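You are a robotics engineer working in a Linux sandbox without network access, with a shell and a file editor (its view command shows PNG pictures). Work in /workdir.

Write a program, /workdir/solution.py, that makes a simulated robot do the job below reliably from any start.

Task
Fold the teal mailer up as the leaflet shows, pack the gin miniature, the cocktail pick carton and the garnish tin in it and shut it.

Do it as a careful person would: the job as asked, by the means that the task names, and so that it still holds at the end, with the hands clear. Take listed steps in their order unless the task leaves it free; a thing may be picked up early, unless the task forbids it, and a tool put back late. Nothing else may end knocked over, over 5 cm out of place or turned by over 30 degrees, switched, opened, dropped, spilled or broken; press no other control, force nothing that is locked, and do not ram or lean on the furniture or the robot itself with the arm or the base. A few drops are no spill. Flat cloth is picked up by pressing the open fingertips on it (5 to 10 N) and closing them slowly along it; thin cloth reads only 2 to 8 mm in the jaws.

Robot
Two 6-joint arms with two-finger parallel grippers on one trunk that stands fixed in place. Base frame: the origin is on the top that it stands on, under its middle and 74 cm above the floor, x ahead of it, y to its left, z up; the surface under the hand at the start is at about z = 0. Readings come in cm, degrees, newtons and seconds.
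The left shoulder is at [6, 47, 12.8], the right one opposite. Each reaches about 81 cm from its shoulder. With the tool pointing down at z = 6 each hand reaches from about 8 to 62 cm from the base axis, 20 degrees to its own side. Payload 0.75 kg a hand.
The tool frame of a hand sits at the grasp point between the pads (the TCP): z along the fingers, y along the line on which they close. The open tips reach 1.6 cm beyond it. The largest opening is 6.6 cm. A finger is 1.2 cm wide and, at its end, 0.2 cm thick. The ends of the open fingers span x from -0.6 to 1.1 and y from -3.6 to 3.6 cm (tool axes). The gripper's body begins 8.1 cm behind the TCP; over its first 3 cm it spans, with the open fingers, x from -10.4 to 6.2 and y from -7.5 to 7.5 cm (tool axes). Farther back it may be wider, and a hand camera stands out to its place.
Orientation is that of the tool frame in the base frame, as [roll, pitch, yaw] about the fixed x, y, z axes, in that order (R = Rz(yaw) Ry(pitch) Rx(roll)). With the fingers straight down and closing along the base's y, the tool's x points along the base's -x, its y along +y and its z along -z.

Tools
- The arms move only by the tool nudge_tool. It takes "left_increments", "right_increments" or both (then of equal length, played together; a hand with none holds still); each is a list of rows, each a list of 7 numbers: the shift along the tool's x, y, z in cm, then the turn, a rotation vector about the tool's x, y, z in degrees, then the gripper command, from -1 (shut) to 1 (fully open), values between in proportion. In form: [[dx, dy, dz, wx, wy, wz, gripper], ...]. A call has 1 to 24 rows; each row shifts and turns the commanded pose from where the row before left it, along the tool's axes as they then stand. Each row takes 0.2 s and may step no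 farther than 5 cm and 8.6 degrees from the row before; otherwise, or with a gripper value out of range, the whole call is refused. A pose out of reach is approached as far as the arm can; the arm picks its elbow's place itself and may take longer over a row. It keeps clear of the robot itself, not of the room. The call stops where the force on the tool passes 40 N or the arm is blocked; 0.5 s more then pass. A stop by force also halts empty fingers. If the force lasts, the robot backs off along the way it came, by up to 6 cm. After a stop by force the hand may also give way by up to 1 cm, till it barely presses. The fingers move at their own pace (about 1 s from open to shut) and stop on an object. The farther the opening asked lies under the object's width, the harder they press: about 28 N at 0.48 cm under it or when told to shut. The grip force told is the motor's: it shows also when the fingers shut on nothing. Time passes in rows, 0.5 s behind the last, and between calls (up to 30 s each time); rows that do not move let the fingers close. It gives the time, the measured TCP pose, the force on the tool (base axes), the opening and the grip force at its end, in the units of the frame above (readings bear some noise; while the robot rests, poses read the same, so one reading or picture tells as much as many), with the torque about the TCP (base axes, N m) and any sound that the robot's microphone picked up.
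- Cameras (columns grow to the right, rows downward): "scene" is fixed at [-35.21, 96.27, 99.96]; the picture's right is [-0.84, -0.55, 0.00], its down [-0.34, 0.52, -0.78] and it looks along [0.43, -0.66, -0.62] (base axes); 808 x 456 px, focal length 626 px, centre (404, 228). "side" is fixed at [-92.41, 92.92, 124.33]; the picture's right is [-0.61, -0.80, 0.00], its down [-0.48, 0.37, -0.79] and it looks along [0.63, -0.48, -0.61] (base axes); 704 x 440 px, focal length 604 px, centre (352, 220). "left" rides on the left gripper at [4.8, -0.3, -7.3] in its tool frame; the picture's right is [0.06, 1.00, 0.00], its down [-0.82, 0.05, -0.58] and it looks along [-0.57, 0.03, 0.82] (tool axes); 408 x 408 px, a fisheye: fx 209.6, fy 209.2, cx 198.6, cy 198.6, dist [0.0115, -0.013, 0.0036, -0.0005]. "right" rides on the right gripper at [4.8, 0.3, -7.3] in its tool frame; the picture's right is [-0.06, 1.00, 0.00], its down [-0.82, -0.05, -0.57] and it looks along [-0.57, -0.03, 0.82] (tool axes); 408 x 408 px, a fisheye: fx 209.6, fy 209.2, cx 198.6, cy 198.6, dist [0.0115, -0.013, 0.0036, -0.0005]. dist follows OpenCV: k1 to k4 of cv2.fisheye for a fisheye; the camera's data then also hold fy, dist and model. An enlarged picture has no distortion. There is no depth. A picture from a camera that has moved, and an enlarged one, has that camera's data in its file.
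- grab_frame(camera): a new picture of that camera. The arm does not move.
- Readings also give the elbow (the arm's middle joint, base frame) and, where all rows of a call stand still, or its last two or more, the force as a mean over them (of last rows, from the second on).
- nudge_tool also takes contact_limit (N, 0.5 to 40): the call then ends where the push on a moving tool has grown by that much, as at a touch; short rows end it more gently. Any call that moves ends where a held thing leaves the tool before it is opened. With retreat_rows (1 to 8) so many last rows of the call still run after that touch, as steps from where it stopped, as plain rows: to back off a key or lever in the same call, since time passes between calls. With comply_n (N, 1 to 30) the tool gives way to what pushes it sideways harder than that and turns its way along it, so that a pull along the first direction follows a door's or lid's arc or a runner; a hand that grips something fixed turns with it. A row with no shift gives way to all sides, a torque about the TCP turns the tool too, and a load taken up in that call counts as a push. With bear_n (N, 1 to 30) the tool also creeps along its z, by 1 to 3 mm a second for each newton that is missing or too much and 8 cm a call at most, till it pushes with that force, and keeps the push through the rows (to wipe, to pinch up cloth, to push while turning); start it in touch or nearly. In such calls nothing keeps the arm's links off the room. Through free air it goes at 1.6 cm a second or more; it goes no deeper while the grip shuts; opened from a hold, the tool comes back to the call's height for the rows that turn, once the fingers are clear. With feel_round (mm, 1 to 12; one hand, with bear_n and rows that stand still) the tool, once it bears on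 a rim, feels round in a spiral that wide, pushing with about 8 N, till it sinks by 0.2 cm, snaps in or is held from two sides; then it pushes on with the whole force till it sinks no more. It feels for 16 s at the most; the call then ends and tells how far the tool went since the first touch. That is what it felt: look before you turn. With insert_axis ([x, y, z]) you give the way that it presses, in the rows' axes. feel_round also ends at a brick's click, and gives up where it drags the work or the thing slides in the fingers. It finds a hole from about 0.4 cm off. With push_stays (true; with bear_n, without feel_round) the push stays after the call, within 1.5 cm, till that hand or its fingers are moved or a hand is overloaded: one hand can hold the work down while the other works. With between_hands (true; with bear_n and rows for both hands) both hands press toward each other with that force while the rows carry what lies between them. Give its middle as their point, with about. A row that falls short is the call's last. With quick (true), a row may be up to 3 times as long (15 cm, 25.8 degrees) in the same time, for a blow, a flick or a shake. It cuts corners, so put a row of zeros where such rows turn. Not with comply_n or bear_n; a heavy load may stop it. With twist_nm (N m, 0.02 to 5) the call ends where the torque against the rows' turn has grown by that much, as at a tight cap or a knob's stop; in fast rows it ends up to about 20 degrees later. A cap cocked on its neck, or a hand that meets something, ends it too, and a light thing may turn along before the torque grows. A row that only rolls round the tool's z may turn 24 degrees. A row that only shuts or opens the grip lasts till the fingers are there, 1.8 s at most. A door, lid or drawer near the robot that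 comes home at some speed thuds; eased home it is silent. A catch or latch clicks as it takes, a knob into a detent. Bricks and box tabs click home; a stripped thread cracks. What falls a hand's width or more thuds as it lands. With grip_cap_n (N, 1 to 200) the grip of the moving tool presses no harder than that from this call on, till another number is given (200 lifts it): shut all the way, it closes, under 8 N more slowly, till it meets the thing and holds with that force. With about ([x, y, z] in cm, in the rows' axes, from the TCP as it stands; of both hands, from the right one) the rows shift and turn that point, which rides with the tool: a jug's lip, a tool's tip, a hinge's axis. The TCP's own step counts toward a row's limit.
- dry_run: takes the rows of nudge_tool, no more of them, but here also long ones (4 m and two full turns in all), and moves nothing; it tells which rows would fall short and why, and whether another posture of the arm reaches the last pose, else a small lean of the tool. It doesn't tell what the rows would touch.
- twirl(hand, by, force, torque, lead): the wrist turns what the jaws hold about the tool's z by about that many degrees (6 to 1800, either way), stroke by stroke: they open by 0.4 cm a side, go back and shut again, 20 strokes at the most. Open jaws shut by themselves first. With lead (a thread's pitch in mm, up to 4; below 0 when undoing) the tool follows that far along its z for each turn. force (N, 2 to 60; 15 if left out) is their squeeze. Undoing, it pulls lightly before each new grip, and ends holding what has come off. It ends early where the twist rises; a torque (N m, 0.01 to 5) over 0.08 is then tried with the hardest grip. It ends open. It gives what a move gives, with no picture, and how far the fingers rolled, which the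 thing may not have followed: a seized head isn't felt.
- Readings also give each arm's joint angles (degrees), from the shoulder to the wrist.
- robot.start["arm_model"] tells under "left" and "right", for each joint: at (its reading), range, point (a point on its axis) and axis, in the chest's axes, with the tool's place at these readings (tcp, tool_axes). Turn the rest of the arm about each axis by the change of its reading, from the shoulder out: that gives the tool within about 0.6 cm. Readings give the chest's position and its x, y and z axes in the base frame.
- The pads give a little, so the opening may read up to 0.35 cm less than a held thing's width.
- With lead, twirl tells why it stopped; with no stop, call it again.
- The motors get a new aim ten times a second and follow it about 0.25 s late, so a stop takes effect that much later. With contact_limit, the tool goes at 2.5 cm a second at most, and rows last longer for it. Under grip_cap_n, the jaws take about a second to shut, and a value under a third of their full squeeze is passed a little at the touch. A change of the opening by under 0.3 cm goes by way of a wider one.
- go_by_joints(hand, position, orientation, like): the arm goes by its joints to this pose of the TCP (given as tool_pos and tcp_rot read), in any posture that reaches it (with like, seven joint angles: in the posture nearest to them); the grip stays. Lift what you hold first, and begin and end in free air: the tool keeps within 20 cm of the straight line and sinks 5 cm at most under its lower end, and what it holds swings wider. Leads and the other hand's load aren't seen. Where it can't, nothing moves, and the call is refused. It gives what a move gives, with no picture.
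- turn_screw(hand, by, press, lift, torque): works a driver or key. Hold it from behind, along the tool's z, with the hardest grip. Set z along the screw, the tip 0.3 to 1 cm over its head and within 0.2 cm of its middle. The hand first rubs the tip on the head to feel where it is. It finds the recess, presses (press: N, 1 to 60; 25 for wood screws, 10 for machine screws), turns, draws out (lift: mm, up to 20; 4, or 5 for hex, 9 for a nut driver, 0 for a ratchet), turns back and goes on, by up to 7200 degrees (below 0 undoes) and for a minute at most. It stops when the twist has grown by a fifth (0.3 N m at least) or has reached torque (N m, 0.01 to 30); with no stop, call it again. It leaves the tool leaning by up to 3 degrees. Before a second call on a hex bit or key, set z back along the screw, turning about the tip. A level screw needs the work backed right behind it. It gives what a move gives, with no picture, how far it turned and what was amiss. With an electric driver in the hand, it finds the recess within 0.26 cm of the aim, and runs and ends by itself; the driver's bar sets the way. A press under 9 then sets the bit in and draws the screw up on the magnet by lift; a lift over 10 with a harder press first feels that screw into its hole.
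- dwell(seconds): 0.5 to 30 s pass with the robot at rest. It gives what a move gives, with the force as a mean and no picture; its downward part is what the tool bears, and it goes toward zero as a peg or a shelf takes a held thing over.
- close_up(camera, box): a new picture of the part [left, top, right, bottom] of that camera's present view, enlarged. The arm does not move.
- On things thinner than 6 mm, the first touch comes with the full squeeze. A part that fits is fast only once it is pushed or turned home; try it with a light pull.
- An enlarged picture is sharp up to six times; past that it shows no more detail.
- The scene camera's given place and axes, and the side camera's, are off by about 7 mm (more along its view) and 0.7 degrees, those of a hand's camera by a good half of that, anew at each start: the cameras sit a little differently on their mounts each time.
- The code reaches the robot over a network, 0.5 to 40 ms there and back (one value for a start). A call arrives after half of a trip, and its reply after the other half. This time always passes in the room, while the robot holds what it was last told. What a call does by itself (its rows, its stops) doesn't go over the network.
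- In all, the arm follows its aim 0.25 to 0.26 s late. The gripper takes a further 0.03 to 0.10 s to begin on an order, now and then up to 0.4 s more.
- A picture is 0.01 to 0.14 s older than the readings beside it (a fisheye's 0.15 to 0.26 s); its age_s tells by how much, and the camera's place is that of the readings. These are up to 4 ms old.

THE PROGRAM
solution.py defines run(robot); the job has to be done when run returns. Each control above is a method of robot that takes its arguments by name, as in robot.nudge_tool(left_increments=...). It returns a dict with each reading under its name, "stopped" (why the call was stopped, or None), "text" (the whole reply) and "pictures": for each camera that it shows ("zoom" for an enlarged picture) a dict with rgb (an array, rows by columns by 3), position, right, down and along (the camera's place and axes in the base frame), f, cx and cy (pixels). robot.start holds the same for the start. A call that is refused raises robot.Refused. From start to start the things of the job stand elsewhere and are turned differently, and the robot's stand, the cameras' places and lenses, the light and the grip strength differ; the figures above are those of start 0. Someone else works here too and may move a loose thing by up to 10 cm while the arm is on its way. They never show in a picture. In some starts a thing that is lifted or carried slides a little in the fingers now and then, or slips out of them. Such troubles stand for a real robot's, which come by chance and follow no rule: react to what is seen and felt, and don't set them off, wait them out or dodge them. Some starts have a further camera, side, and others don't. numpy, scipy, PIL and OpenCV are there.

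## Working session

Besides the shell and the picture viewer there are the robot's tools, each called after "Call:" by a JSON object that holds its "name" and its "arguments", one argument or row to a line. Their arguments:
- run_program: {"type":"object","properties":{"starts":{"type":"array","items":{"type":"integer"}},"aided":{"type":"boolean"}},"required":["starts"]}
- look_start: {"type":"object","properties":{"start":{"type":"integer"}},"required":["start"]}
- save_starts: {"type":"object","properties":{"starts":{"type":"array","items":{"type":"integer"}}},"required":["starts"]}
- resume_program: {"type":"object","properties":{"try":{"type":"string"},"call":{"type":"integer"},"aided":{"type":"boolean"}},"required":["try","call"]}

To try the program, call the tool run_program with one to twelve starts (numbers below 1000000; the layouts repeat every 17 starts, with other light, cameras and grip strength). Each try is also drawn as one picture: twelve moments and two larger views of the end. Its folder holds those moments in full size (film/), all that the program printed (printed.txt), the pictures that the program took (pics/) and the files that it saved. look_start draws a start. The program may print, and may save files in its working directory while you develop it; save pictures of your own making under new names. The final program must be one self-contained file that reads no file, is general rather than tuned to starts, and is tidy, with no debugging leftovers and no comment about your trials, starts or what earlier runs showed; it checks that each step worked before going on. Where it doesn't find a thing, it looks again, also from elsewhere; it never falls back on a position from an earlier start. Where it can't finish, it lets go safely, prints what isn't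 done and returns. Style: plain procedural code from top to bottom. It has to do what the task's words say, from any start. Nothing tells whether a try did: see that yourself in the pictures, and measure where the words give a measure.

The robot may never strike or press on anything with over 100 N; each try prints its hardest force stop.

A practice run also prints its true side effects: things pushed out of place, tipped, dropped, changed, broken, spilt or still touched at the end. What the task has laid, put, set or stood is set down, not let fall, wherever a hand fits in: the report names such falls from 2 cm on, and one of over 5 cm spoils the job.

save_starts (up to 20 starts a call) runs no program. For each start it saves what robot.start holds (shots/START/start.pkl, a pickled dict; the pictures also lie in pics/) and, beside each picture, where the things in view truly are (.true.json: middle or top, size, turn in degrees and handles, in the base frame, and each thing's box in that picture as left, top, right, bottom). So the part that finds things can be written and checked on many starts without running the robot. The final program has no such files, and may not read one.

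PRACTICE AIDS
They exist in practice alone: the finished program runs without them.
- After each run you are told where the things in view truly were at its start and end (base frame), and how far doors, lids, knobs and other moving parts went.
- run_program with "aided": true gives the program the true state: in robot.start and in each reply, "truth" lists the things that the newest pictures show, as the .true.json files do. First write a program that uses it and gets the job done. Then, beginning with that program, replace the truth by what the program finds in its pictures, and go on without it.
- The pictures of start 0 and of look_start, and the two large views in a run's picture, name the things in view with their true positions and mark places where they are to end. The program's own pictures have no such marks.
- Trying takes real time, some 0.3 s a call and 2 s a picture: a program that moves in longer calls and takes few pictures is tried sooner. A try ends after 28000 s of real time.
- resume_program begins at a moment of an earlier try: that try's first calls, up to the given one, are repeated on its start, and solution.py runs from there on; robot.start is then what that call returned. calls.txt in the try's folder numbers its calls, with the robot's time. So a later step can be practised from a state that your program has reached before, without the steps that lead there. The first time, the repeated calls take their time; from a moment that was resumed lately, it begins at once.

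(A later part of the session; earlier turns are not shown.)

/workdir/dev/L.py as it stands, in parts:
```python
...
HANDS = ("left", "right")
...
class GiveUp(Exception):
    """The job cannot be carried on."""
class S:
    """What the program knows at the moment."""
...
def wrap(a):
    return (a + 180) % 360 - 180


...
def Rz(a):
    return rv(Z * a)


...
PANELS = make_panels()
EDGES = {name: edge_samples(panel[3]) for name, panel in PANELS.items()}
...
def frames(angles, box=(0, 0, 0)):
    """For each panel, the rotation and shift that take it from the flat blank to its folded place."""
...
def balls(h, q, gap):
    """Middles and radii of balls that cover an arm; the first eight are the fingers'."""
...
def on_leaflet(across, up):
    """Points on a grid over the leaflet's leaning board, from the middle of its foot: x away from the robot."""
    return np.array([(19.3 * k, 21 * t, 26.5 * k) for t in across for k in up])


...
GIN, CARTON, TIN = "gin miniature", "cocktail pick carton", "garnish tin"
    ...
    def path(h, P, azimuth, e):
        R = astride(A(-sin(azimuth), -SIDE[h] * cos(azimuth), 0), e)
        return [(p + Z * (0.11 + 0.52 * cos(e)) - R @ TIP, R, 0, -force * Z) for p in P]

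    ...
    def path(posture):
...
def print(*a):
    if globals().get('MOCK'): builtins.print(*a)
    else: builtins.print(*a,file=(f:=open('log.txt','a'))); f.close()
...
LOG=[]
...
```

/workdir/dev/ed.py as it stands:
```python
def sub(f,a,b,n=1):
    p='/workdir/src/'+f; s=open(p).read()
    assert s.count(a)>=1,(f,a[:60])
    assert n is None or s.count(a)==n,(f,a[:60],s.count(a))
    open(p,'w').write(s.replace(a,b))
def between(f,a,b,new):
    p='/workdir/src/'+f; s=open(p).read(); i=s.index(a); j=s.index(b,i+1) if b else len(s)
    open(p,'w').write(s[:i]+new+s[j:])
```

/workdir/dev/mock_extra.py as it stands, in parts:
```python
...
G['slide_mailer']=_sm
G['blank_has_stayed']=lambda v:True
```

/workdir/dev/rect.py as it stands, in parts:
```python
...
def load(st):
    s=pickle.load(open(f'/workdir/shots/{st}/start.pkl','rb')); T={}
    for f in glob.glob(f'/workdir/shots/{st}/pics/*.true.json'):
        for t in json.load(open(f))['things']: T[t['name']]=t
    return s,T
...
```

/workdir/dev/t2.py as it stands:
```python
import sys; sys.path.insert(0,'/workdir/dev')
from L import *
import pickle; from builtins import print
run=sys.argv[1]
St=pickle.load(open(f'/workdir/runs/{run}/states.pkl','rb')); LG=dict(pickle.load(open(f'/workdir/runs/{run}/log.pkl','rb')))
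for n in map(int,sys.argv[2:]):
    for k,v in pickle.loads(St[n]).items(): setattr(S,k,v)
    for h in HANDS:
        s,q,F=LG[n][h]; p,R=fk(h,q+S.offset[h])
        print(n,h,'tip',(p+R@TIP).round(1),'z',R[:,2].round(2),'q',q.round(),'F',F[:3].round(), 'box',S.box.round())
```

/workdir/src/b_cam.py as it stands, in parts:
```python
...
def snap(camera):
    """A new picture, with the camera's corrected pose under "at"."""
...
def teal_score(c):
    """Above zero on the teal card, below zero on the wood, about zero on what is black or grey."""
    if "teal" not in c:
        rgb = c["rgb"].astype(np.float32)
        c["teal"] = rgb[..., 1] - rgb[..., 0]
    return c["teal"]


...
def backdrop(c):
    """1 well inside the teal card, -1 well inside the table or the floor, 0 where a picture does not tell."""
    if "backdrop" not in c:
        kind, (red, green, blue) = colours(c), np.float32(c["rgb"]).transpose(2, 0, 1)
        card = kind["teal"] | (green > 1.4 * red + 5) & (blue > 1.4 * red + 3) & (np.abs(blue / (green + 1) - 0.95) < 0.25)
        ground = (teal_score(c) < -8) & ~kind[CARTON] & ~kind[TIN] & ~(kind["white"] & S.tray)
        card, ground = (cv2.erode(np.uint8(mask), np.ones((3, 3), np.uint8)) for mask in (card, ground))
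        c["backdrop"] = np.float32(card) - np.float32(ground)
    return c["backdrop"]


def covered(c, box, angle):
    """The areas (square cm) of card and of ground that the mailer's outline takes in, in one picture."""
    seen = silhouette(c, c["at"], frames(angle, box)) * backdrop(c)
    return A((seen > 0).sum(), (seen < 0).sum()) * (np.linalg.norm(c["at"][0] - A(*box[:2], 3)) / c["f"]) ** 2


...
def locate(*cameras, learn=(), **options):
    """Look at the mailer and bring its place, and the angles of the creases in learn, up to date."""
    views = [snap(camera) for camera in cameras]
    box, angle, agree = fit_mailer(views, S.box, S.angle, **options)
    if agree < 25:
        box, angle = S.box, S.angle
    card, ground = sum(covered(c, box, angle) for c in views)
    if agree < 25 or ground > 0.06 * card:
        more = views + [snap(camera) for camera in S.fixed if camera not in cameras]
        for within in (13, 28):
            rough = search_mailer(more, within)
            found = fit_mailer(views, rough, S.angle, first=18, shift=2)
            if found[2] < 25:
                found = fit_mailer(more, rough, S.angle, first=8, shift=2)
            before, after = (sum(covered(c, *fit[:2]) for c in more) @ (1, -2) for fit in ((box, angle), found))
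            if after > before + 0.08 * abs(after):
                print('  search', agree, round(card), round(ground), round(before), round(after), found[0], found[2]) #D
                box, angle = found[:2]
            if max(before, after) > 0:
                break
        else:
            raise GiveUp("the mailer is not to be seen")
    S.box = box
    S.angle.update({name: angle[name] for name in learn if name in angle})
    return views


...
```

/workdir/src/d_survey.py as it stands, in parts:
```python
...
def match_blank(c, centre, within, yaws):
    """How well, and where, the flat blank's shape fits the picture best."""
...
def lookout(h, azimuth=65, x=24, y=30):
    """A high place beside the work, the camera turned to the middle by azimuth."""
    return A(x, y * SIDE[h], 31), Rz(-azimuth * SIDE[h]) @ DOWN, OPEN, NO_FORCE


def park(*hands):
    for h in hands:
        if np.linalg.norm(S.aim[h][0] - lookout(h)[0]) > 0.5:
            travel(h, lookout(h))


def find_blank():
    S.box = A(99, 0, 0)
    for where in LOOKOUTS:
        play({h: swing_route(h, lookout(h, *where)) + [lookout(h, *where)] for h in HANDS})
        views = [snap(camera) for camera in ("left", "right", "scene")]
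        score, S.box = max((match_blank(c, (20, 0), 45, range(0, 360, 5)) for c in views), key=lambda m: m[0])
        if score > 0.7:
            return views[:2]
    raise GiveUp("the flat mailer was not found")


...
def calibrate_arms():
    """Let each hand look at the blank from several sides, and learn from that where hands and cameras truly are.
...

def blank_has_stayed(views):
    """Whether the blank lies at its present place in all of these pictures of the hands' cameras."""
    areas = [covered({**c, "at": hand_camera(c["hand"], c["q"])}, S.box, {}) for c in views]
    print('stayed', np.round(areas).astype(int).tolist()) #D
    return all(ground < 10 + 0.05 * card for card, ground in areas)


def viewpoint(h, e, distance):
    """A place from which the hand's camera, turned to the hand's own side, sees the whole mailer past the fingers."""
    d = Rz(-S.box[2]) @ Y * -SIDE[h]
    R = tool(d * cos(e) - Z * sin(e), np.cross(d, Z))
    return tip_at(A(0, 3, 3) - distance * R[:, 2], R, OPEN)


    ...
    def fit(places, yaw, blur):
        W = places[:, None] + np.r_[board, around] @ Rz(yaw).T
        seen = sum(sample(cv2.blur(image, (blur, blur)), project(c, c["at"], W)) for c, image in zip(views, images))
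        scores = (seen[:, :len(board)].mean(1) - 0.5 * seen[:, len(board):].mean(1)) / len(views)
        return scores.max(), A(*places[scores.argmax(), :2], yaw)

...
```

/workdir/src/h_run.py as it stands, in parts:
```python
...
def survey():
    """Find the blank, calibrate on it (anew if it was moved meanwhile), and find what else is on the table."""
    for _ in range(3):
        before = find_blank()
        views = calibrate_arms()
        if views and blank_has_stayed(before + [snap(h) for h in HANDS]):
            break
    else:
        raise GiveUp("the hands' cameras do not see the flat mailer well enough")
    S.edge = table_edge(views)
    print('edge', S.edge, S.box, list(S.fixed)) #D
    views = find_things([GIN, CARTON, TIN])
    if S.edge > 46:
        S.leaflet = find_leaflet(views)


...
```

View /workdir/pics/m.png

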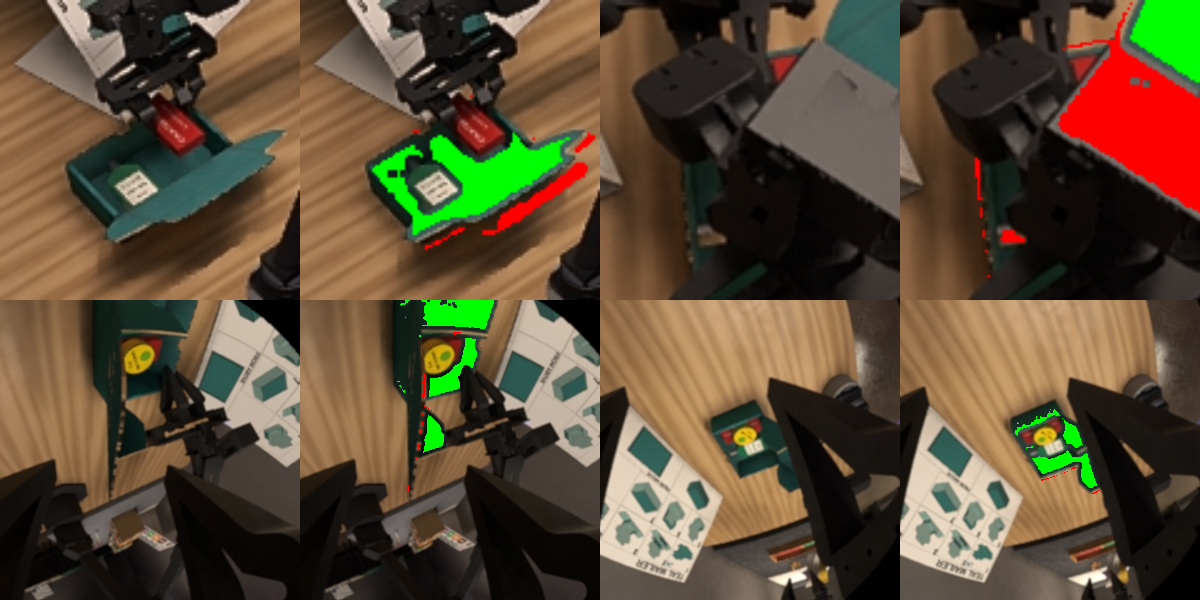

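```bash
cd /workdir; cat > /tmp/e8.py <<'EOF'
import sys; sys.path.insert(0,'/workdir/dev')
from ed import *
sub('b_cam.py','''        ground = (teal_score(c) < -8) & ~kind[CARTON] & ~kind[TIN] & ~(kind["white"] & S.tray)
''','''        warmth = (red - green) / (red + 1)
        warm = warmth > (0.55 * np.median(warmth[kind["wood"]]) if kind["wood"].any() else 0.13)
        ground = (teal_score(c) < -8) & warm & ~kind[CARTON] & ~kind[TIN]
''')
between('b_cam.py','''            before, after = (sum(covered''','''        else:
            raise GiveUp("the mailer is not''','''            before, after = (sum(covered(c, *fit[:2]) for c in more) for fit in ((box, angle), found))
            if (after - before) @ (1, -2) > 0.08 * after[0]:
                print('  search', agree, round(card), round(ground), before.round(), after.round(), found[0], found[2]) #D
                box, angle, before = *found[:2], after
            if before[0] > before[1] + 10:
                break
''')
between('d_survey.py','def blank_has_stayed','def viewpoint','''def blank_in_scene():
    return match_blank(snap("scene"), S.box, 14, 90 + np.arange(0, 360, 4))[1]


''')
sub('d_survey.py','            return views[:2]\n','            return\n')
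sub('h_run.py','''        before = find_blank()
        views = calibrate_arms()
        if views and blank_has_stayed(before + [snap(h) for h in HANDS]):
            break
''','''        find_blank()
        park(*HANDS)
        before, views = snap("scene"), calibrate_arms()
        if views and blank_has_stayed(before, snap("scene")):
            break
''')
between('d_survey.py','def blank_in_scene','def viewpoint','''def blank_has_stayed(before, after):
    """Whether the blank lies at the same place in two pictures of a fixed camera."""
    a, b = (match_blank({**c, "at": after["at"]}, S.box, 12, S.box[2] + np.arange(-40, 41, 2))[1] for c in (before, after))
    print('stayed', a, b) #D
    return np.linalg.norm((a - b)[:2]) < 1.2 and abs(wrap(a[2] - b[2])) < 5


''')
sub('d_survey.py',''' + [lookout(h, *where)] for h in HANDS})''',''' for h in HANDS})''')
sub('../dev/mock_extra.py','lambda v:True','lambda *v:True')
EOF
python3 /tmp/e8.py; python3 dev/mk.py dev/full.py; cat > /tmp/t.py <<'EOF'
import sys; sys.path.insert(0,'/workdir/dev')
from rect import *
from builtins import print
for run in ('071_start1021','071_start1004','071_start1003','071_start1020'):
    D=pickle.load(open(f'/workdir/runs/{run}/data.pkl','rb')); last=None; prev=''
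    for tag,c,T,poses,box,angle in D:
        if 'leaflet' in T:
            now=(T['leaflet']['centre'],T['leaflet']['yaw'])
            if now!=last: print(run,prev[:50],'->',tag[:50],now)
            last=now; prev=tag
EOF
python3 /tmp/t.py; grep -h -B2 "STOP.*passed" runs/071*/log.txt | cut -c1-110; python3 dev/t2.py 071_start1003 62 63 64 65 88 89 90 91;  python3 dev/t2.py 071_start1017 69 70 71 94 95 96 97
```

```text
071_start1021  -> 2 left find_blank<survey<<module> ([50.4, -20.1, 13.3], -74.0)
071_start1021 80 left look_at<set_aside<clear_the_way -> 475 left look_at<pick<pack<pack_all ([50.8, -20.0, 13.3], -75.0)
071_start1021 540 side put_in<pack<pack_all -> 674 side check_shape<persist<shut_lid ([51.8, -20.3, 13.3], -77.0)
071_start1004  -> 2 left find_blank<survey<<module> ([50.4, -20.1, 13.3], -74.0)
071_start1004 79 left look_at<set_aside<clear_the_way -> 220 left back_off<persist<fold_tray ([50.8, -20.0, 13.3], -75.0)
071_start1003  -> 262 right fold_back<persist<fold_tray ([52.1, 1.4, 13.3], -85.0)
071_start1020  -> 298 right fold_back<persist<fold_tray ([52.1, 1.5, 13.3], -85.0)
slid [ 13.43  -2.01 -90.65]  M[13.2, -1.7, 0.1]y-91t0
  higher [np.float64(0.03), np.float64(0.04)] [14, 12]
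  STOP 65 row 3 (right hand): the force on the tool passed its limit at 40 N (the re
--
STEP the front wall right 85
  higher [np.float64(0.01), np.float64(0.04)] [16, 13]
  STOP 91 row 3 (left hand): the force on the tool passed its limit at 40 N (the rea
--
slid [17.89  9.76 60.63]  M[18.5, 9.8, 0.1]y61t0
  higher [np.float64(0.07), np.float64(0.0)] [10, 6]
  STOP 213 row 3 (right hand): the force on the tool passed its limit at 40 N (the re
--
STEP the front wall left 64
  higher [np.float64(0.0), np.float64(0.0)] [8, 7]
  STOP 71 row 3 (right hand): the force on the tool passed its limit at 40 N (the re
--
STEP the front wall left 91
  higher [np.float64(0.0), np.float64(0.0)] [9, 9]
  STOP 97 row 3 (right hand): the force on the tool passed its limit at 40 N (the re
--
slid [ 22.51   2.78 121.55]  M[22.1, 3.1, 0.1]y121t0
  higher [np.float64(0.0), np.float64(0.03)] [5, 7]
  STOP 152 row 2 (left hand): the force on the tool passed its limit at 40 N (the rea
62 left tip [10.7 15.1  4.3] z [ 0.01 -0.21 -0.98] q [-83.  -4. 130.   3.  41.  11.] F [-0. -1.  2.] box [ 13.  -2. -91.]
62 right tip [ 13.2 -19.    4.2] z [ 0.09  0.19 -0.98] q [ 77. -10. 136.  -4.  42.  11.] F [0. 2. 4.] box [ 13.  -2. -91.]
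63 left tip [10.5 15.1  0.8] z [-0.   -0.21 -0.98] q [-83.   1. 133.   2.  33.  13.] F [ 1. -1.  4.] box [ 13.  -2. -91.]
63 right tip [ 13.2 -18.9   0.8] z [ 0.09  0.19 -0.98] q [ 77.  -5. 139.  -4.  34.  13.] F [-0.  1.  5.] box [ 13.  -2. -91.]
64 left tip [10.5 15.1  0.4] z [ 0.   -0.21 -0.98] q [-83.   2. 133.   2.  33.  13.] F [-2.  4. 14.] box [ 13.  -2. -91.]
64 right tip [ 13.2 -18.9   0.4] z [ 0.09  0.19 -0.98] q [ 77.  -4. 140.  -4.  33.  13.] F [-1. -0. 12.] box [ 13.  -2. -91.]
65 left tip [12.9 15.9  0.4] z [ 0.   -0.22 -0.98] q [-78.   1. 134.   0.  32.  19.] F [1. 1. 1.] box [ 13.  -2. -91.]
65 right tip [ 11.6 -18.2   0.4] z [ 0.09  0.19 -0.98] q [ 81.  -3. 139.  -6.  34.  18.] F [-1.  2.  1.] box [ 13.  -2. -91.]
88 left tip [11.1 16.2  0.7] z [ 0.   -0.2  -0.98] q [-82.  -0. 135.   2.  33.  14.] F [ 1. -2.  4.] box [ 13.  -1. -95.]
88 right tip [ 11.2 -18.    0.6] z [ 0.09  0.19 -0.98] q [ 82.  -3. 138.  -6.  34.  19.] F [-0.  2.  4.] box [ 13.  -1. -95.]
89 left tip [11.1 16.3  0.3] z [-0.   -0.21 -0.98] q [-81.   0. 135.   1.  32.  15.] F [-1.  2. 16.] box [ 13.  -1. -95.]
89 right tip [ 11.2 -18.    0.4] z [ 0.09  0.19 -0.98] q [ 82.  -3. 138.  -6.  34.  19.] F [-1. -3. 13.] box [ 13.  -1. -95.]
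90 left tip [14.1 16.7  0.3] z [-0.01 -0.21 -0.98] q [-75.   1. 135.  -2.  33.  24.] F [-9.  9. 17.] box [  13.   -0. -105.]
90 right tip [  9.  -17.    0.4] z [ 0.09  0.19 -0.98] q [ 87.  -2. 137.  -8.  34.  25.] F [  5. -12.  15.] box [  13.   -0. -105.]
91 left tip [16.2 16.9  0.4] z [-0.   -0.21 -0.98] q [-71.   1. 134.  -3.  33.  29.] F [ 3. -0.  2.] box [  13.   -0. -105.]
91 right tip [  7.3 -15.7   0.4] z [ 0.09  0.19 -0.98] q [ 91.   0. 134.  -9.  35.  29.] F [-3.  7.  4.] box [  13.   -0. -105.]
69 left tip [31.3 20.4  0.4] z [ 0.01 -0.43 -0.9 ] q [-36.   8. 128. -36.  33.  85.] F [10. -3.  7.] box [25.  4. 70.]
69 right tip [ 21.9 -12.5   0.4] z [-0.01  0.43 -0.91] q [ 57.   7. 130.  34.  25. -59.] F [-9. -5. 10.] box [25.  4. 70.]
70 left tip [29.6 20.5  0.4] z [ 0.   -0.43 -0.9 ] q [-37.   6. 131. -37.  32.  84.] F [10. -2.  7.] box [26.  4. 79.]
70 right tip [ 25.1 -13.3   0.2] z [-0.03  0.42 -0.91] q [ 51.   9. 126.  36.  30. -66.] F [-19.  -5.  13.] box [26.  4. 79.]
71 left tip [28.6 20.4  0.4] z [ 0.   -0.43 -0.9 ] q [-39.   5. 132. -37.  31.  84.] F [-4.  2.  1.] box [26.  4. 79.]
71 right tip [ 26.9 -13.4   0.2] z [-0.04  0.42 -0.91] q [ 48.  11. 124.  36.  32. -69.] F [ 4.  3. -0.] box [26.  4. 79.]
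94 left tip [29.1 20.3  0.7] z [-0.   -0.42 -0.91] q [-38.   5. 131. -36.  32.  83.] F [ 2. -2.  4.] box [24.  4. 71.]
94 right tip [ 17.9 -11.8   0.6] z [-0.    0.42 -0.91] q [ 65.   4. 132.  27.  23. -46.] F [0. 1. 4.] box [24.  4. 71.]
95 left tip [29.2 20.3  0.4] z [ 0.   -0.43 -0.9 ] q [-38.   6. 131. -37.  31.  84.] F [-0.  1.  9.] box [24.  4. 71.]
95 right tip [ 18.  -11.8   0.4] z [-0.    0.42 -0.91] q [ 65.   5. 132.  28.  22. -47.] F [ 0. -2.  9.] box [24.  4. 71.]
96 left tip [28.7 20.4  0.4] z [ 0.01 -0.43 -0.9 ] q [-39.   5. 133. -37.  30.  83.] F [10. -1.  8.] box [26.  4. 81.]
96 right tip [ 22.7 -12.9   0.4] z [-0.01  0.43 -0.9 ] q [ 55.   7. 130.  35.  26. -61.] F [-11.  -5.  13.] box [26.  4. 81.]
97 left tip [28.  20.   0.4] z [ 0.01 -0.43 -0.9 ] q [-40.   5. 133. -37.  30.  82.] F [ 1. -0.  0.] box [26.  4. 81.]
97 right tip [ 27.  -13.7   0.4] z [-0.    0.43 -0.9 ] q [ 48.   9. 125.  36.  30. -68.] F [5. 3. 1.] box [26.  4. 81.]
```

```bash
cd /workdir; cat > /tmp/t.py <<'EOF'
import sys; sys.path.insert(0,'/workdir/dev')
from rect import *
from builtins import print
run=sys.argv[1]
St=pickle.load(open(f'/workdir/runs/{run}/states.pkl','rb')); LOG=dict(pickle.load(open(f'/workdir/runs/{run}/log.pkl','rb')))
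x,y,t=eval(sys.argv[2])
Lf=on_leaflet(np.linspace(-1,1,85),np.linspace(0,1,66))@Rz(t).T+[x,y,0]
steps={int(l.split()[-1]):l.strip() for l in open(f'/workdir/runs/{run}/log.txt') if l.startswith('STEP')}
for n in sorted(LOG):
    if n in steps: print(steps[n])
    st=pickle.loads(St[n])
    if 'box' not in st: continue
    for h in HANDS:
        P,r=balls(h,LOG[n][h][1]+st['offset'][h],st['aim'][h][2]); d=cdist(P,Lf).min(1)-r
        if d.min()<1.5: print('  ',n,h,d.min().round(1),d.argmin(),st['box'])
    F=frames(st['angle'],st['box']); P=np.concatenate([EDGES[k][0]@F[k][0].T+F[k][1] for k in PANELS]); d=cdist(P,Lf[::3]).min()
    if d<1.2 and n>10: print('   card',n,d.round(1),st['box'])
EOF
python3 /tmp/t.py 071_start1021 "(41.2,-22.7,16)" | awk '!s[$0]++' | cut -c1-80 | head -70
```

```text
STEP the front wall left 81
   card 88 0.9 [ 10.19 -13.02 -70.93]
   card 89 0.3 [ 10.09 -10.58 -70.93]
   card 90 0.2 [ 10.    -8.14 -70.93]
   card 91 0.2 [  9.97  -7.33 -70.93]
   card 92 0.2 [  9.97  -7.33 -70.93]
   card 93 0.2 [  9.97  -7.33 -70.93]
   card 94 0.2 [  9.97  -7.33 -70.93]
   card 95 0.2 [  9.97  -7.33 -70.93]
   card 96 0.2 [  9.76  -7.72 -68.71]
   card 97 0.2 [  9.76  -7.72 -68.71]
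   card 98 0.2 [  9.76  -7.72 -68.71]
   card 99 0.2 [  9.76  -7.72 -68.71]
   card 100 0.2 [  9.76  -7.72 -68.71]
   card 101 0.2 [  9.76  -7.72 -68.71]
   card 102 0.2 [  9.69  -5.29 -69.01]
STEP the front wall left 240
STEP the back wall left 259
   269 left 1.4 1 [ 29. -10.  95.]
   275 right 1.4 4 [29.11 -8.51 95.12]
STEP a back ear left 309
STEP a front ear left 332
STEP a back ear right 346
STEP a front ear right 372
STEP an outer side wall right 386
STEP an inner side wall right 403
STEP an outer side wall left 420
STEP an inner side wall left 449
STEP the lid's wings left 563
STEP the tuck flap left 596
   621 left 0.8 13 [26.59  0.12 86.51]
STEP the lid right 633
```

```bash
cd /workdir; wc -l src/*; cat dev/mk.py; cat src/e_fold.py
```

```text
   152 src/a_base.py
   371 src/b_cam.py
   296 src/c_move.py
   187 src/d_survey.py
   102 src/d_things.py
   115 src/dbg.py
   462 src/e_fold.py
   257 src/f_pack.py
   170 src/g_lid.py
   170 src/h_run.py
  2282 total
#!/usr/bin/env python3
import sys,glob,pickle,base64,zlib,py_compile
src=''.join(open(f).read() for f in sorted(glob.glob('/workdir/src/?_*.py')))+open('/workdir/src/dbg.py').read()
open('/workdir/dev/L.py','w').write(src)
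blob=None
if len(sys.argv)>2:
    St=pickle.load(open(f'/workdir/runs/{sys.argv[2]}/states.pkl','rb')); n=int(sys.argv[3]) if len(sys.argv)>3 else max(St)
    blob=base64.b64encode(zlib.compress(St[n])).decode(); print('resume at',n)
open('/workdir/solution.py','w').write(src+f'BLOB={blob!r}\n'+open(sys.argv[1]).read())
py_compile.compile('/workdir/solution.py',doraise=True)


# ---------------------------------------------------------------- holding and shifting the mailer

def pressing(u, v, azimuth, e, s, height=0.0, force=0.0):
    """The waypoint for shut fingers from side s, height above the card at (u, v), pressing with force."""
    return tip_at((u, v, 0.11 + 0.52 * cos(e) + height), astride(toward(s, azimuth), e), force=(0, 0, -force))


def bear_down(h, force):
    go(h, (*S.aim[h][:3], -0.7 * force * Z), rows=3)
    for _ in range(3):
        missing = force + 4 - S.r[h + "_ft_force"][2]
        if missing > 2:
            go(h, (*S.aim[h][:3], S.aim[h][3] - Z * min(missing, 7)), rows=2)


def hold_down(h, u, v, postures, force=15, card=None):
    """Press the card onto the table at (u, v), in the first easy one of the postures (azimuth, lean)."""
    s = SIDE[h]
    posture, flip = choose(h, lambda o: [pressing(u, v, *o, s, 4), pressing(u, v, *o, s)], postures, card=card)
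    travel(h, pressing(u, v, *posture, s, 4), flip)
    go(h, pressing(u, v, *posture, s, 0.4))
    settle(h, tries=1)
    go(h, pressing(u, v, *posture, s), rows=3)
    bear_down(h, force)


def let_go(*hands, up=5):
    play({h: line(S.aim[h], shifted(S.aim[h], Z * 0.2), rows=2) + [shifted(S.aim[h], Z * up * k) for k in (0.3, 1)]
          for h in hands})


PRESS_POINTS = [A(s * u, v, 0) for s in (1, -1) for u, v in ((17, 0), (17, -3), (11.5, 0), (11.5, -3), (11.5, -7.5), (10.5, 7.5),
                                                             (9.5, 16), (6.5, 3), (6.5, -8), (3, -8), (3, 13), (3, 18))]


def slide_mailer(goal, force=7):
    """Press on the flat card with both hands and slide the mailer to the goal."""
    start, turn = S.box, wrap(goal[2] - S.box[2])
    n = int(max(np.linalg.norm((goal - start)[:2]) / 0.8, abs(turn) / 3, 4))
    places = [A(*(start + (goal - start) * k)[:2], wrap(start[2] + turn * k)) for k in np.linspace(0, 1, n + 1)]

    def track(point):
        return np.array([A(x, y, 0) + Rz(yaw) @ point for x, y, yaw in places])

    def from_base(h, P):
        return cdist(P[:, :2], [shoulder(h)[:2]]).min()

    def pressable(h, P):
        return from_base(h, P) > 20.5 and np.linalg.norm(P, axis=1).min() > 8 and P[:, 0].max() < S.edge - 1

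    def path(h, P, azimuth, e):
        R = astride(A(-sin(azimuth), -SIDE[h] * cos(azimuth), 0), e)
        return [(p + Z * (0.11 + 0.52 * cos(e)) - R @ TIP, R, 0, -force * Z) for p in P]

    paths, middle = {}, track(2 * Y)[n // 2]
    for h in HANDS:
        tracks = sorted((P for P in map(track, PRESS_POINTS) if pressable(h, P)),
                        key=lambda P: 0.3 * abs((P[n // 2] - middle)[0]) - SIDE[h] * P[n // 2, 1] + 2 * max(0, 28 - from_base(h, P)))
        options = [(P, a, e) for P in tracks[:9] for a in (0, -25, 25, -50, 50) for e in (65, 55, 78)]
        path_h = path(h, *choose(h, lambda o: some(path(h, *o), 4), options, enough=22)[0])
        travel(h, shifted(path_h[0], Z * 4))
        paths[h] = [(*b[:3], min(1, i / 3) * (b[3] + 0.7 * force * unit_rows(b[0] - a[0])))
                    for i, (a, b) in enumerate(zip(path_h[:1] + path_h, path_h))]
    play({h: line(S.aim[h], shifted(paths[h][0], Z * 0.4)) for h in HANDS})
    play({h: line(S.aim[h], paths[h][0], rows=2) for h in HANDS})
    higher = {h: Z * 0.7 * max(0, (pose(h)[0] - S.aim[h][0])[2] - 0.1) for h in HANDS}
    print('  higher', [round(higher[h][2], 2) for h in HANDS], [round(S.r[h + "_ft_force"][2]) for h in HANDS]) #D
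    for i in range(1, n + 1, 3):
        play({h: [(p + higher[h], *rest) for p, *rest in paths[h][i:i + 3]] for h in HANDS})
        S.box = places[min(i + 2, n)]
    let_go(*HANDS)


# ---------------------------------------------------------------- folding

def swept(*changes):
    """Points on the card in its present shape and in each of the changed ones."""
    return np.concatenate([card_points({**S.angle, **change}) for change in ({},) + changes])


def arc(hinge, d, a, r):
    """The point r from a crease on a panel that lay behind it, looking along d, and is turned up by a."""
    return A(*hinge, 0.05) - d * r * cos(a) + Z * r * sin(a)


def some(path, n=5):
    return [path[i] for i in np.linspace(0, len(path) - 1, n).astype(int)]


def approach(h, make, options, flips=(0,), after=None):
    """Choose a posture for the path make(option), go to its start and look at the mailer from there."""
    for _ in range(3):
        option, flip = choose(h, lambda o: some(make(o)), options, flips, card=card_points({**S.angle, **(after or {})}))
        travel(h, make(option)[0], flip)
        look(h)
        if np.linalg.norm(make(option)[0][0] - S.aim[h][0]) < 1.8:
            return option
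    raise GiveUp("the mailer does not stay in its place")


def place_blank(h, goal, within):
    for _ in range(8):
        off = A(*(goal - S.box)[:2], wrap(goal[2] - S.box[2]))
        if np.abs(off / within).max() < 1:
            return
        slide_mailer(S.box + off * min(1.08, 13 / np.linalg.norm(off[:2]), 38 / (abs(off[2]) + 1e-6)))
        inspect(h, first=24, shift=3)
        print('slid', S.box, angles()) #D
    raise GiveUp("the flat mailer does not slide into place")


def turning_places():
    """Places through which the flat blank is turned till its front is away from the robot, on a spot with room for that."""
    turn = wrap(90 - S.box[2])
    if abs(turn) < 45:
        return []
    spots = [A(x, y, 0) for x in np.arange(14, min(26, S.edge - 8)) for y in range(-12, 13)]
    middle = max(spots, key=lambda p: min(25, leaflet_distance([p])) - 0.1 * np.linalg.norm(p - 22 * X))
    yaws = np.linspace(90 - turn, 90, int(abs(turn) / 31) + 2)
    return [A(*(middle - Rz(yaw) @ Y * 5)[:2], yaw) for yaw in yaws]


def under_front(h, posture, a, r, z=0.0, force=NO_FORCE):
    """The waypoint for the lower open finger at the front wall, r from its crease, the wall standing at the angle a."""
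    return tip_at(arc((3 * SIDE[h], -5.35), Y, a, r) + Z * z, lean(Y, *posture), OPEN, posture[1], force)


def lift_front_edge(h):
    """Hook the flat front wall's edge with the lower open finger and bend the wall up far enough to stay off the table."""
    overhangs = S.peeling[0] + 10.7 > S.edge
    for place in turning_places():
        place_blank(h, place, (2, 4, 12))
    place_blank(h, S.peeling, (0.6 if overhangs else 1.2, 2.5, 2.5))
    park(h)
    s = SIDE[h]

    def path(posture):
        def at(*where):
            return under_front(h, posture, *where)

        return ([at(0, 5.8, 5), at(0, 5.8, 0.45), at(0, 5.8, 0.1), at(0, 5.8, -0.1), at(0, 5.8, -0.1, -4 * Z)]
                + [at(0, 5.8 - 0.5 * k, -0.1, 13 * k * Y - (4 + 7 * k * k) * Z) for k in (0.3, 0.6, 0.8, 1, 1)]
                + [at(a, 5.3, 0, np.interp(a, [20, 50], [13, 6]) * (Y * cos(a / 2) - Z * sin(a / 2)))
                   for a in (6, 13, 21, 30, 39, 47, 52, 52)]
                + [at(52, 5.3), at(45, 7), at(50, 10)])

    leans = (60, 67, 74, 81) if overhangs else np.roll((62, 67, 58, 72), -S.peels)
    S.peels += 1
    hold_down(other(h), 1.5 * s, 4, [(a, e) for a in (-45, -30, -15, 0) for e in (50, 58)], 17)
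    posture = approach(h, path, [(e, sx) for e in leans for sx in (s, -s)])
    go(h, path(posture)[1])
    settle(h)
    play({h: path(posture)[2:]})
    print('  peel', posture, angles()) #D
    let_go(other(h))


def push_front_over(h):
    """Card springs back by nearly half, so the wall is laid far over the floor and held there for a while."""
    def path(posture):
        R, sx = lean(Y, *posture), posture[1]
        steps = [(45, 10), (20, 7.2), (6, 6.4), (8, 5.2), (14, 4.6)] + [(a, 4.3) for a in np.linspace(22, 162, 17)]
        return [tip_at(arc((5 * s, -5.35), Y, a, r), R, OPEN, sx, -5 * Z * (a > 150)) for a, r in steps]

    if not S.angle["front"]:
        lift_front_edge(h)
    s = SIDE[h]
    park(h)
    hold_down(other(h), -6 * s, 2.5, [(a, e) for e in (50, 58) for a in (0, -15, 15, -30)],
              card=swept(*[{"front": a} for a in (60, 90, 120, 157)]))
    posture = approach(h, path, [(e, sx) for e in (66, 73, 80) for sx in (-s, s)])
    play({h: path(posture)})
    show('over',HANDS) #D
    call("dwell", seconds=8)
    play({h: path(posture)[-3:11:-1] + path(posture)[:1]})
    let_go(other(h))


def rolled_up(h, roll, pivot, p, R):
    """A box-frame place and orientation once the mailer is tilted by roll about the line pivot cm out on the side of h."""
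    s = SIDE[h]
    turn, pivot = rv(Y * s * roll), A(pivot * s, 0, 0)
    return pivot + turn @ (p - pivot), turn @ R


def wall_grip(h, gap=0.0, roll=0.0, pivot=8.55, u=None):
    """The waypoint for fingers astride the front wall, u from its middle, the mailer rolled up on the far side."""
    s, u = SIDE[h], (5.0 if S.tray else 4.0) if u is None else u
    return tip_at(*rolled_up(h, roll, pivot, A(s * u, -5.35, 3.5 if S.tray else 3.0), astride(toward(s), 56)), gap)


def pinches_card(h):
    print('  gap', S.r[h + "_finger_gap"]) #D
    return S.r[h + "_finger_gap"] > 0.025


def take_front_wall(h, u=None):
    park(other(h))
    approach(h, lambda _: [shifted(wall_grip(h, 3, u=u), Z * 5)], [None])
    go(h, shifted(wall_grip(h, 3, u=u), Z * 4), wall_grip(h, 3, u=u))
    settle(h, tries=1)
    grip(h, 0)
    if not pinches_card(h):
        raise GiveUp("the front wall was missed")
    S.angle["front"] = 90


def carry(h, goal, u=None):
    """Slide the mailer to the goal by the front wall that the hand holds."""
    start, turn, path = S.box, wrap(goal[2] - S.box[2]), []
    n = int(max(np.linalg.norm((goal - start)[:2]) / 1.5, abs(turn) / 4, 2))
    for k in np.arange(1, n + 1) / n:
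        S.box = start + A(*(goal - start)[:2], turn) * k
        path.append(shifted(wall_grip(h, u=u), Z * 0.3 * (k < 1)))
    play({h: path})


def hold_wall(h):
    """Have the hand h hold the mailer down by its front wall, at the working place."""
    if S.holder != h:
        release_wall()
        take_front_wall(h)
        if np.abs((S.box - S.work) / (0.8, 1.5, 3)).max() > 1:
            carry(h, S.work)
        bear_down(h, 12)
        S.holder = h


def fetch_back(h):
    """Leave the mailer standing free at the working place."""
    release_wall()
    if np.abs((S.box - S.work) / (1.5, 2.5, 5)).max() > 1:
        hold_wall(h)
        release_wall()
        park(h)


def release_wall():
    h, S.holder = S.holder, None
    if h:
        release(h)


def release(h, gap=3.0, back=5.0):
    """Stop pressing, open the fingers and draw them straight back."""
    if S.aim[h][3].any():
        go(h, shifted(S.aim[h], 0), rows=2)
    grip(h, gap)
    go(h, shifted(S.aim[h], -back * S.aim[h][1][:, 2]))


def wing_grip(h, back, lid, wing, roll, gap, out=0.0, force=NO_FORCE):
    """The waypoint for fingers that reach over the lid wing on the hand's side toward its crease, or stand out cm off."""
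    s = SIDE[h]
    R, t = frames({"back": back, "lid": lid, ("wing", s): wing})["wing", s]
    p = R @ A(s * 9.9, 17, HALF_CARD) + t + s * out * X
    return tip_at(*rolled_up(other(h), roll, 19.67, p, R @ lean(toward(s), 0, -SIDE[h])), gap, force=force)


def fold_back(h):
    """The other hand lifts the blank by the front wall, so that this one can take a lid wing and lead the back wall
    over by it. The wall is held on the lifted side, where the blank's weight does not twist it in the fingers."""
    g, u, tilt = other(h), -3.5, 11.0
    back, lid = S.angle.get("back", 0), S.angle.get("lid", 0)
    keys = np.array([(0, 0, 15, tilt, 0), (18, 20, 20, 0, 0), (40, 20, 15, 0, 0), (95, -18, 0, 0, 1)] if back < 20 else
                    [(back, lid, 10, 0, 0), (95, -18, 0, 0, 1)])
    if S.box[1] * SIDE[h] > 5:
        take_front_wall(h)
        carry(h, S.lifting)
        release(h)
    take_front_wall(g, u)
    carry(g, S.lifting if back < 20 else S.work, u)
    play({g: [wall_grip(g, 0, roll, 19.67, u) for roll in np.linspace(0, keys[0, 3], 6)]})
    travel(h, wing_grip(h, *keys[0, :4], OPEN, 6), 1)
    settle(h)
    snap(h); print('  wing', truth().get(('right' if SIDE[h]>0 else 'left')+' lid wing',{}).get('centre'), angles()) #D
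    go(h, wing_grip(h, *keys[0, :4], OPEN), step=1.5)
    settle(h, tries=1)
    grip(h, 0)
    show('gripped',HANDS) #D
    if not pinches_card(h):
        raise GiveUp("the lid wing was missed")
    start, paths = S.box, {h: [], g: []}
    for back in np.r_[np.linspace(2, 18, 8), np.linspace(23, 95, 16)]:
        if back > keys[0, 0]:
            back, lid, wing, roll, way = (np.interp(back, keys[:, 0], k) for k in keys.T)
            S.box = start + (S.work - start) * way
            paths[h].append(wing_grip(h, back, lid, wing, roll, 0))
            paths[g].append(wall_grip(g, 0, roll, 19.67, u))
    if play(paths, holding=True):
        raise GiveUp("the lid wing slipped from the fingers")
    bear_down(g, 12)
    poses = np.linspace((95, -18, 0), (164, -86, 0), 13)
    play({h: [wing_grip(h, *angles, 0, 0, force=-Z * np.interp(angles[0], [120, 164], [0, 8])) for angles in poses]})
    bear_down(h, 20)
    call("dwell", seconds=28)
    show('held',[h]) #D
    play({h: [wing_grip(h, *angles, 0, 0) for angles in np.linspace(poses[-1], (108, -42, 0), 12)]})
    release(h)
    release(g)


def round_ear(s, end, a, r, z):
    """The place for a finger that pushes the front (end -1) or back (1) ear to the angle a, r from its crease."""
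    return A(s * 8.33, end * 5.35, z) + r * A(s * cos(a), -end * sin(a), 0) + 0.5 * A(s * sin(a), end * cos(a), 0)


def fold_front_ear(h):
    """Sweep the ear round with one finger and pinch it against the wall, so that it springs back to square."""
    hold_wall(other(h))
    s = SIDE[h]
    R = astride(toward(s), 56)

    def at(a, r=3.4, z=2.4, gap=OPEN):
        p = round_ear(s, -1, a, r, z)
        return tip_at(p, R, np.clip(leaflet_distance([at_box(*p)]) - 2, 1, gap), 1 if R[1, 1] > 0 else -1)

    start = max(min(S.angle["front ear", s], 40) - 40, -100)
    approach(h, lambda _: [at(start, 4, 8)], [None])
    play({h: [at(start, 4, 5), at(start, 4)] + [at(a) for a in np.linspace(start + 12, 135, 18)]})
    play({h: [tip_at((4.6 * s, -5.75 + gap / 2, 2.2), R, gap) for gap in (4.5, 3.5, 2.5)]
          + [tip_at((4.6 * s, -5.0, 2.2), R, 1.1)] * 4})
    call("dwell", seconds=1.5)
    play({h: [at(a, gap=gap) for a, gap in ((160, 2.5), (145, 4), (130, 5), (115, 6), (100, 6), (85, 6))] + [at(80, z=7)]})


def fold_back_ear(h):
    """Sweep the ear round with one fingertip until it lies nearly against the wall. A low push spares the wall's fold."""
    hold_wall(other(h))
    s = SIDE[h]

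    def path(posture):
        e, last = posture

        def at(a, behind=0.0, back=0.0):
            R = astride(toward(s, np.interp(a, [-20, 40, 140], [8, 3, last])), np.interp(a, [-20, 50], [46, e]))
            gap = np.interp(a, [-20, 40], [5.5, 2.6])
            return tip_at(round_ear(s, 1, a, 3.9, 1.0) + Y * behind - back * R[:, 2], R, gap, 1 if R[1, 1] > 0 else -1)

        a = min(S.angle["back ear", s], 0)
        return ([at(a, 1.8, 7), at(a, 1.8, 3.5), at(a, 1.8), at(a + 7, 0.9)] + [at(b) for b in np.linspace(a + 15, 162, 19)]
                + [at(b) for b in (155, 145, 130, 115, 100, 85)] + [at(75, 0, 2), at(70, 0, 7)])

    posture = approach(h, path, [(e, last) for e in (57, 62) for last in (60, 50)])
    play({h: path(posture)[:23]})
    call("dwell", seconds=5)
    play({h: path(posture)[23:]})
    S.angle.update(back=86, lid=-56)


def flap_path(h, sx, stops):
    """Waypoints from rows (which finger: 1 outer, -1 inner; its tip's u and z; lean; opening) for the side flap."""
    s = SIDE[h]
    return [tip_at((s * u, 0, z), lean(toward(s), e, sx), gap, finger * sx) for finger, u, z, e, gap in stops]


def raise_side(h):
    """Tilt the mailer, put the lower finger under the side flap and bend the flap up and over."""
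    s, g = SIDE[h], other(h)
    pivot = 8.55 if S.angle.get(("outer", -s), 0) > 20 else 15
    hold_wall(g)

    def path(posture):
        e, sx = posture
        return flap_path(h, sx, [(1, 22.5, 6, e, OPEN), (1, 21.5, 1.5, e, OPEN), (1, 18.3, 1.5, e, OPEN)]
                         + [(1, 8.58 + 9.3 * cos(a), 9.3 * sin(a), e, OPEN) for a in np.arange(15, 91, 7.5)]
                         + [(1, 8.3 + 3.7 * cos(a), 5.6 + 3.7 * sin(a), e, OPEN) for a in np.arange(100, 171, 10)])

    posture = approach(h, path, [(e, sx) for e in (58, 64, 70) for sx in (s, -s)])
    play({g: [wall_grip(g, 0, roll, pivot) for roll in (0, 3, 6, 9)]})
    play({h: path(posture)[:3]})
    play({g: [wall_grip(g, 0, roll, pivot) for roll in (6, 3, 0)], h: path(posture)[3:6]})
    bear_down(g, 12)
    play({h: path(posture)[6:]})
    show('over') #D
    call("dwell", seconds=2)
    play({h: flap_path(h, posture[1], [(1, u, z, posture[0], OPEN) for u, z in ((6, 8.5), (9, 10), (13, 11), (17, 11), (20, 11))])})


def side_wall(s, outer, top, inner):
    return {("outer", s): outer, ("top", s): top, ("inner", s): inner}


def lean_front_out(angle):
    """Tilt the held front wall outward a little. If it leans inward, the inner side wall's corner catches on it."""
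    if S.holder:
        (p, R, gap, force), foot, turn = S.aim[S.holder], at_box(0, -5.35, 0), rv(Rz(S.box[2]) @ X * angle)
        go(S.holder, (foot + turn @ (p - foot), turn @ R, gap, force), rows=3)


def draw_tabs_down(h):
    """Pinch the double wall lightly and slide the fingers down it, which draws the tabs into the floor's slots."""
    p, R = shifted(S.aim[h], (pose(h)[0] - S.aim[h][0]) * [1, 1, 0])[:2]
    for squeeze in (15, 19, 19):
        for down, force in ((0, 0), (0.2, 0.9), (0.4, 1.3), (0.7, 1.5)):
            if S.clicks < 2:
                go(h, (p - Z * down, R, 0, -force * squeeze * Z), rows=2, grip_cap_n=squeeze)
                side('drawn',SIDE[h],h) #D
        if S.clicks < 2:
            go(h, (*S.aim[h][:2], 1.0, NO_FORCE), (p, R, 1.0, NO_FORCE), rows=3)
            lean_front_out(1.5)
    release(h, 2.5, 7)


def roll_inner_wall(h):
    """The outer finger stands the outer wall up while the inner one turns the inner wall down and pinches it home."""
    hold_wall(other(h))
    s = SIDE[h]
    curled = S.angle["inner", s] > 30

    def path(posture):
        e, sx = posture
        if curled:
            over = [(1, 18, 8, 50, OPEN), (1, 17, 3.6, 50, OPEN), (1, 8.7, 3.6, 50, OPEN)]
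            down = [(5.1, 6.6, 50, 4.7), (5.0, 5.0, 67, 4.0), (5.1, 3.6, 77, 3.7), (5.5, 2.4, 85, 3.2), (6.2, 1.6, 90, 2.5)]
        else:
            over = [(-1, 16, 12, e, 4.6), (-1, 16, 7.8, e, 4.6), (-1, 12, 7.8, e, 4.6), (-1, 9.5, 8.3, e, 4.6),
                    (-1, 7.2, 8.4, e, 4.8), (-1, 5.2, 7.3, e, 5.0)]
            down = [(4.6, 5.9, 70, 5.1), (4.4, 4.6, 78, 5.0), (4.6, 3.2, 85, 4.7), (5.1, 2.1, 90, 4.1), (5.8, 1.5, 90, 3.4),
                    (6.4, 1.4, 90, 2.8)]
        home = [(7.2, 1.4, 90, 1.8), (7.9, 1.4, 90, 0.9), (8.4, 1.4, 90, 0), (8.4, 1.4, 90, 0)]
        return flap_path(h, sx, over + [(-1, *row) for row in down + home])

    posture = approach(h, path, [(e, sx) for e in (62, 68) for sx in (s, -s)], after=side_wall(s, 90, 90, 90))
    lean_front_out(1.8)
    stops = path(posture)
    for part in (stops[:-8], stops[-8:]):
        go(h, *part, rows=2, step=1.5 if curled else 3)
    side('rolled',s,h) #D
    draw_tabs_down(h)


def click_tabs(h):
    """Press on the inner edge of the side wall's top until both tabs have clicked into the floor. Where they stand
    beside their slots, pinch the double wall together once more."""
    s = SIDE[h]
    if S.angle["outer", s] < 90:
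        return roll_inner_wall(h)

    def at(z, force=0.0):
        return tip_at((8.2 * s, 0, z), astride(toward(s), 99), 0, force=(0, 0, -force))

    def pinch(sx):
        return flap_path(h, sx, [(-1, 6.8, 8, 90, 3), (-1, 6.8, 1.4, 90, 3), (-1, 8.4, 1.4, 90, 0), (-1, 8.4, 1.4, 90, 0)])

    release_wall()
    park(other(h))
    approach(h, lambda _: [at(9)], [None])
    go(h, at(6))
    settle(h)
    for force in (0, 5, 10, 15):
        if S.clicks < 2:
            go(h, at(5.5, force), rows=2)
    side('pressed',s,h) #D
    let_go(h)
    if S.clicks < 2:
        stops = pinch(approach(h, pinch, (s, -s)))
        go(h, stops[1])
        go(h, *stops[2:], rows=4)
        draw_tabs_down(h)
```

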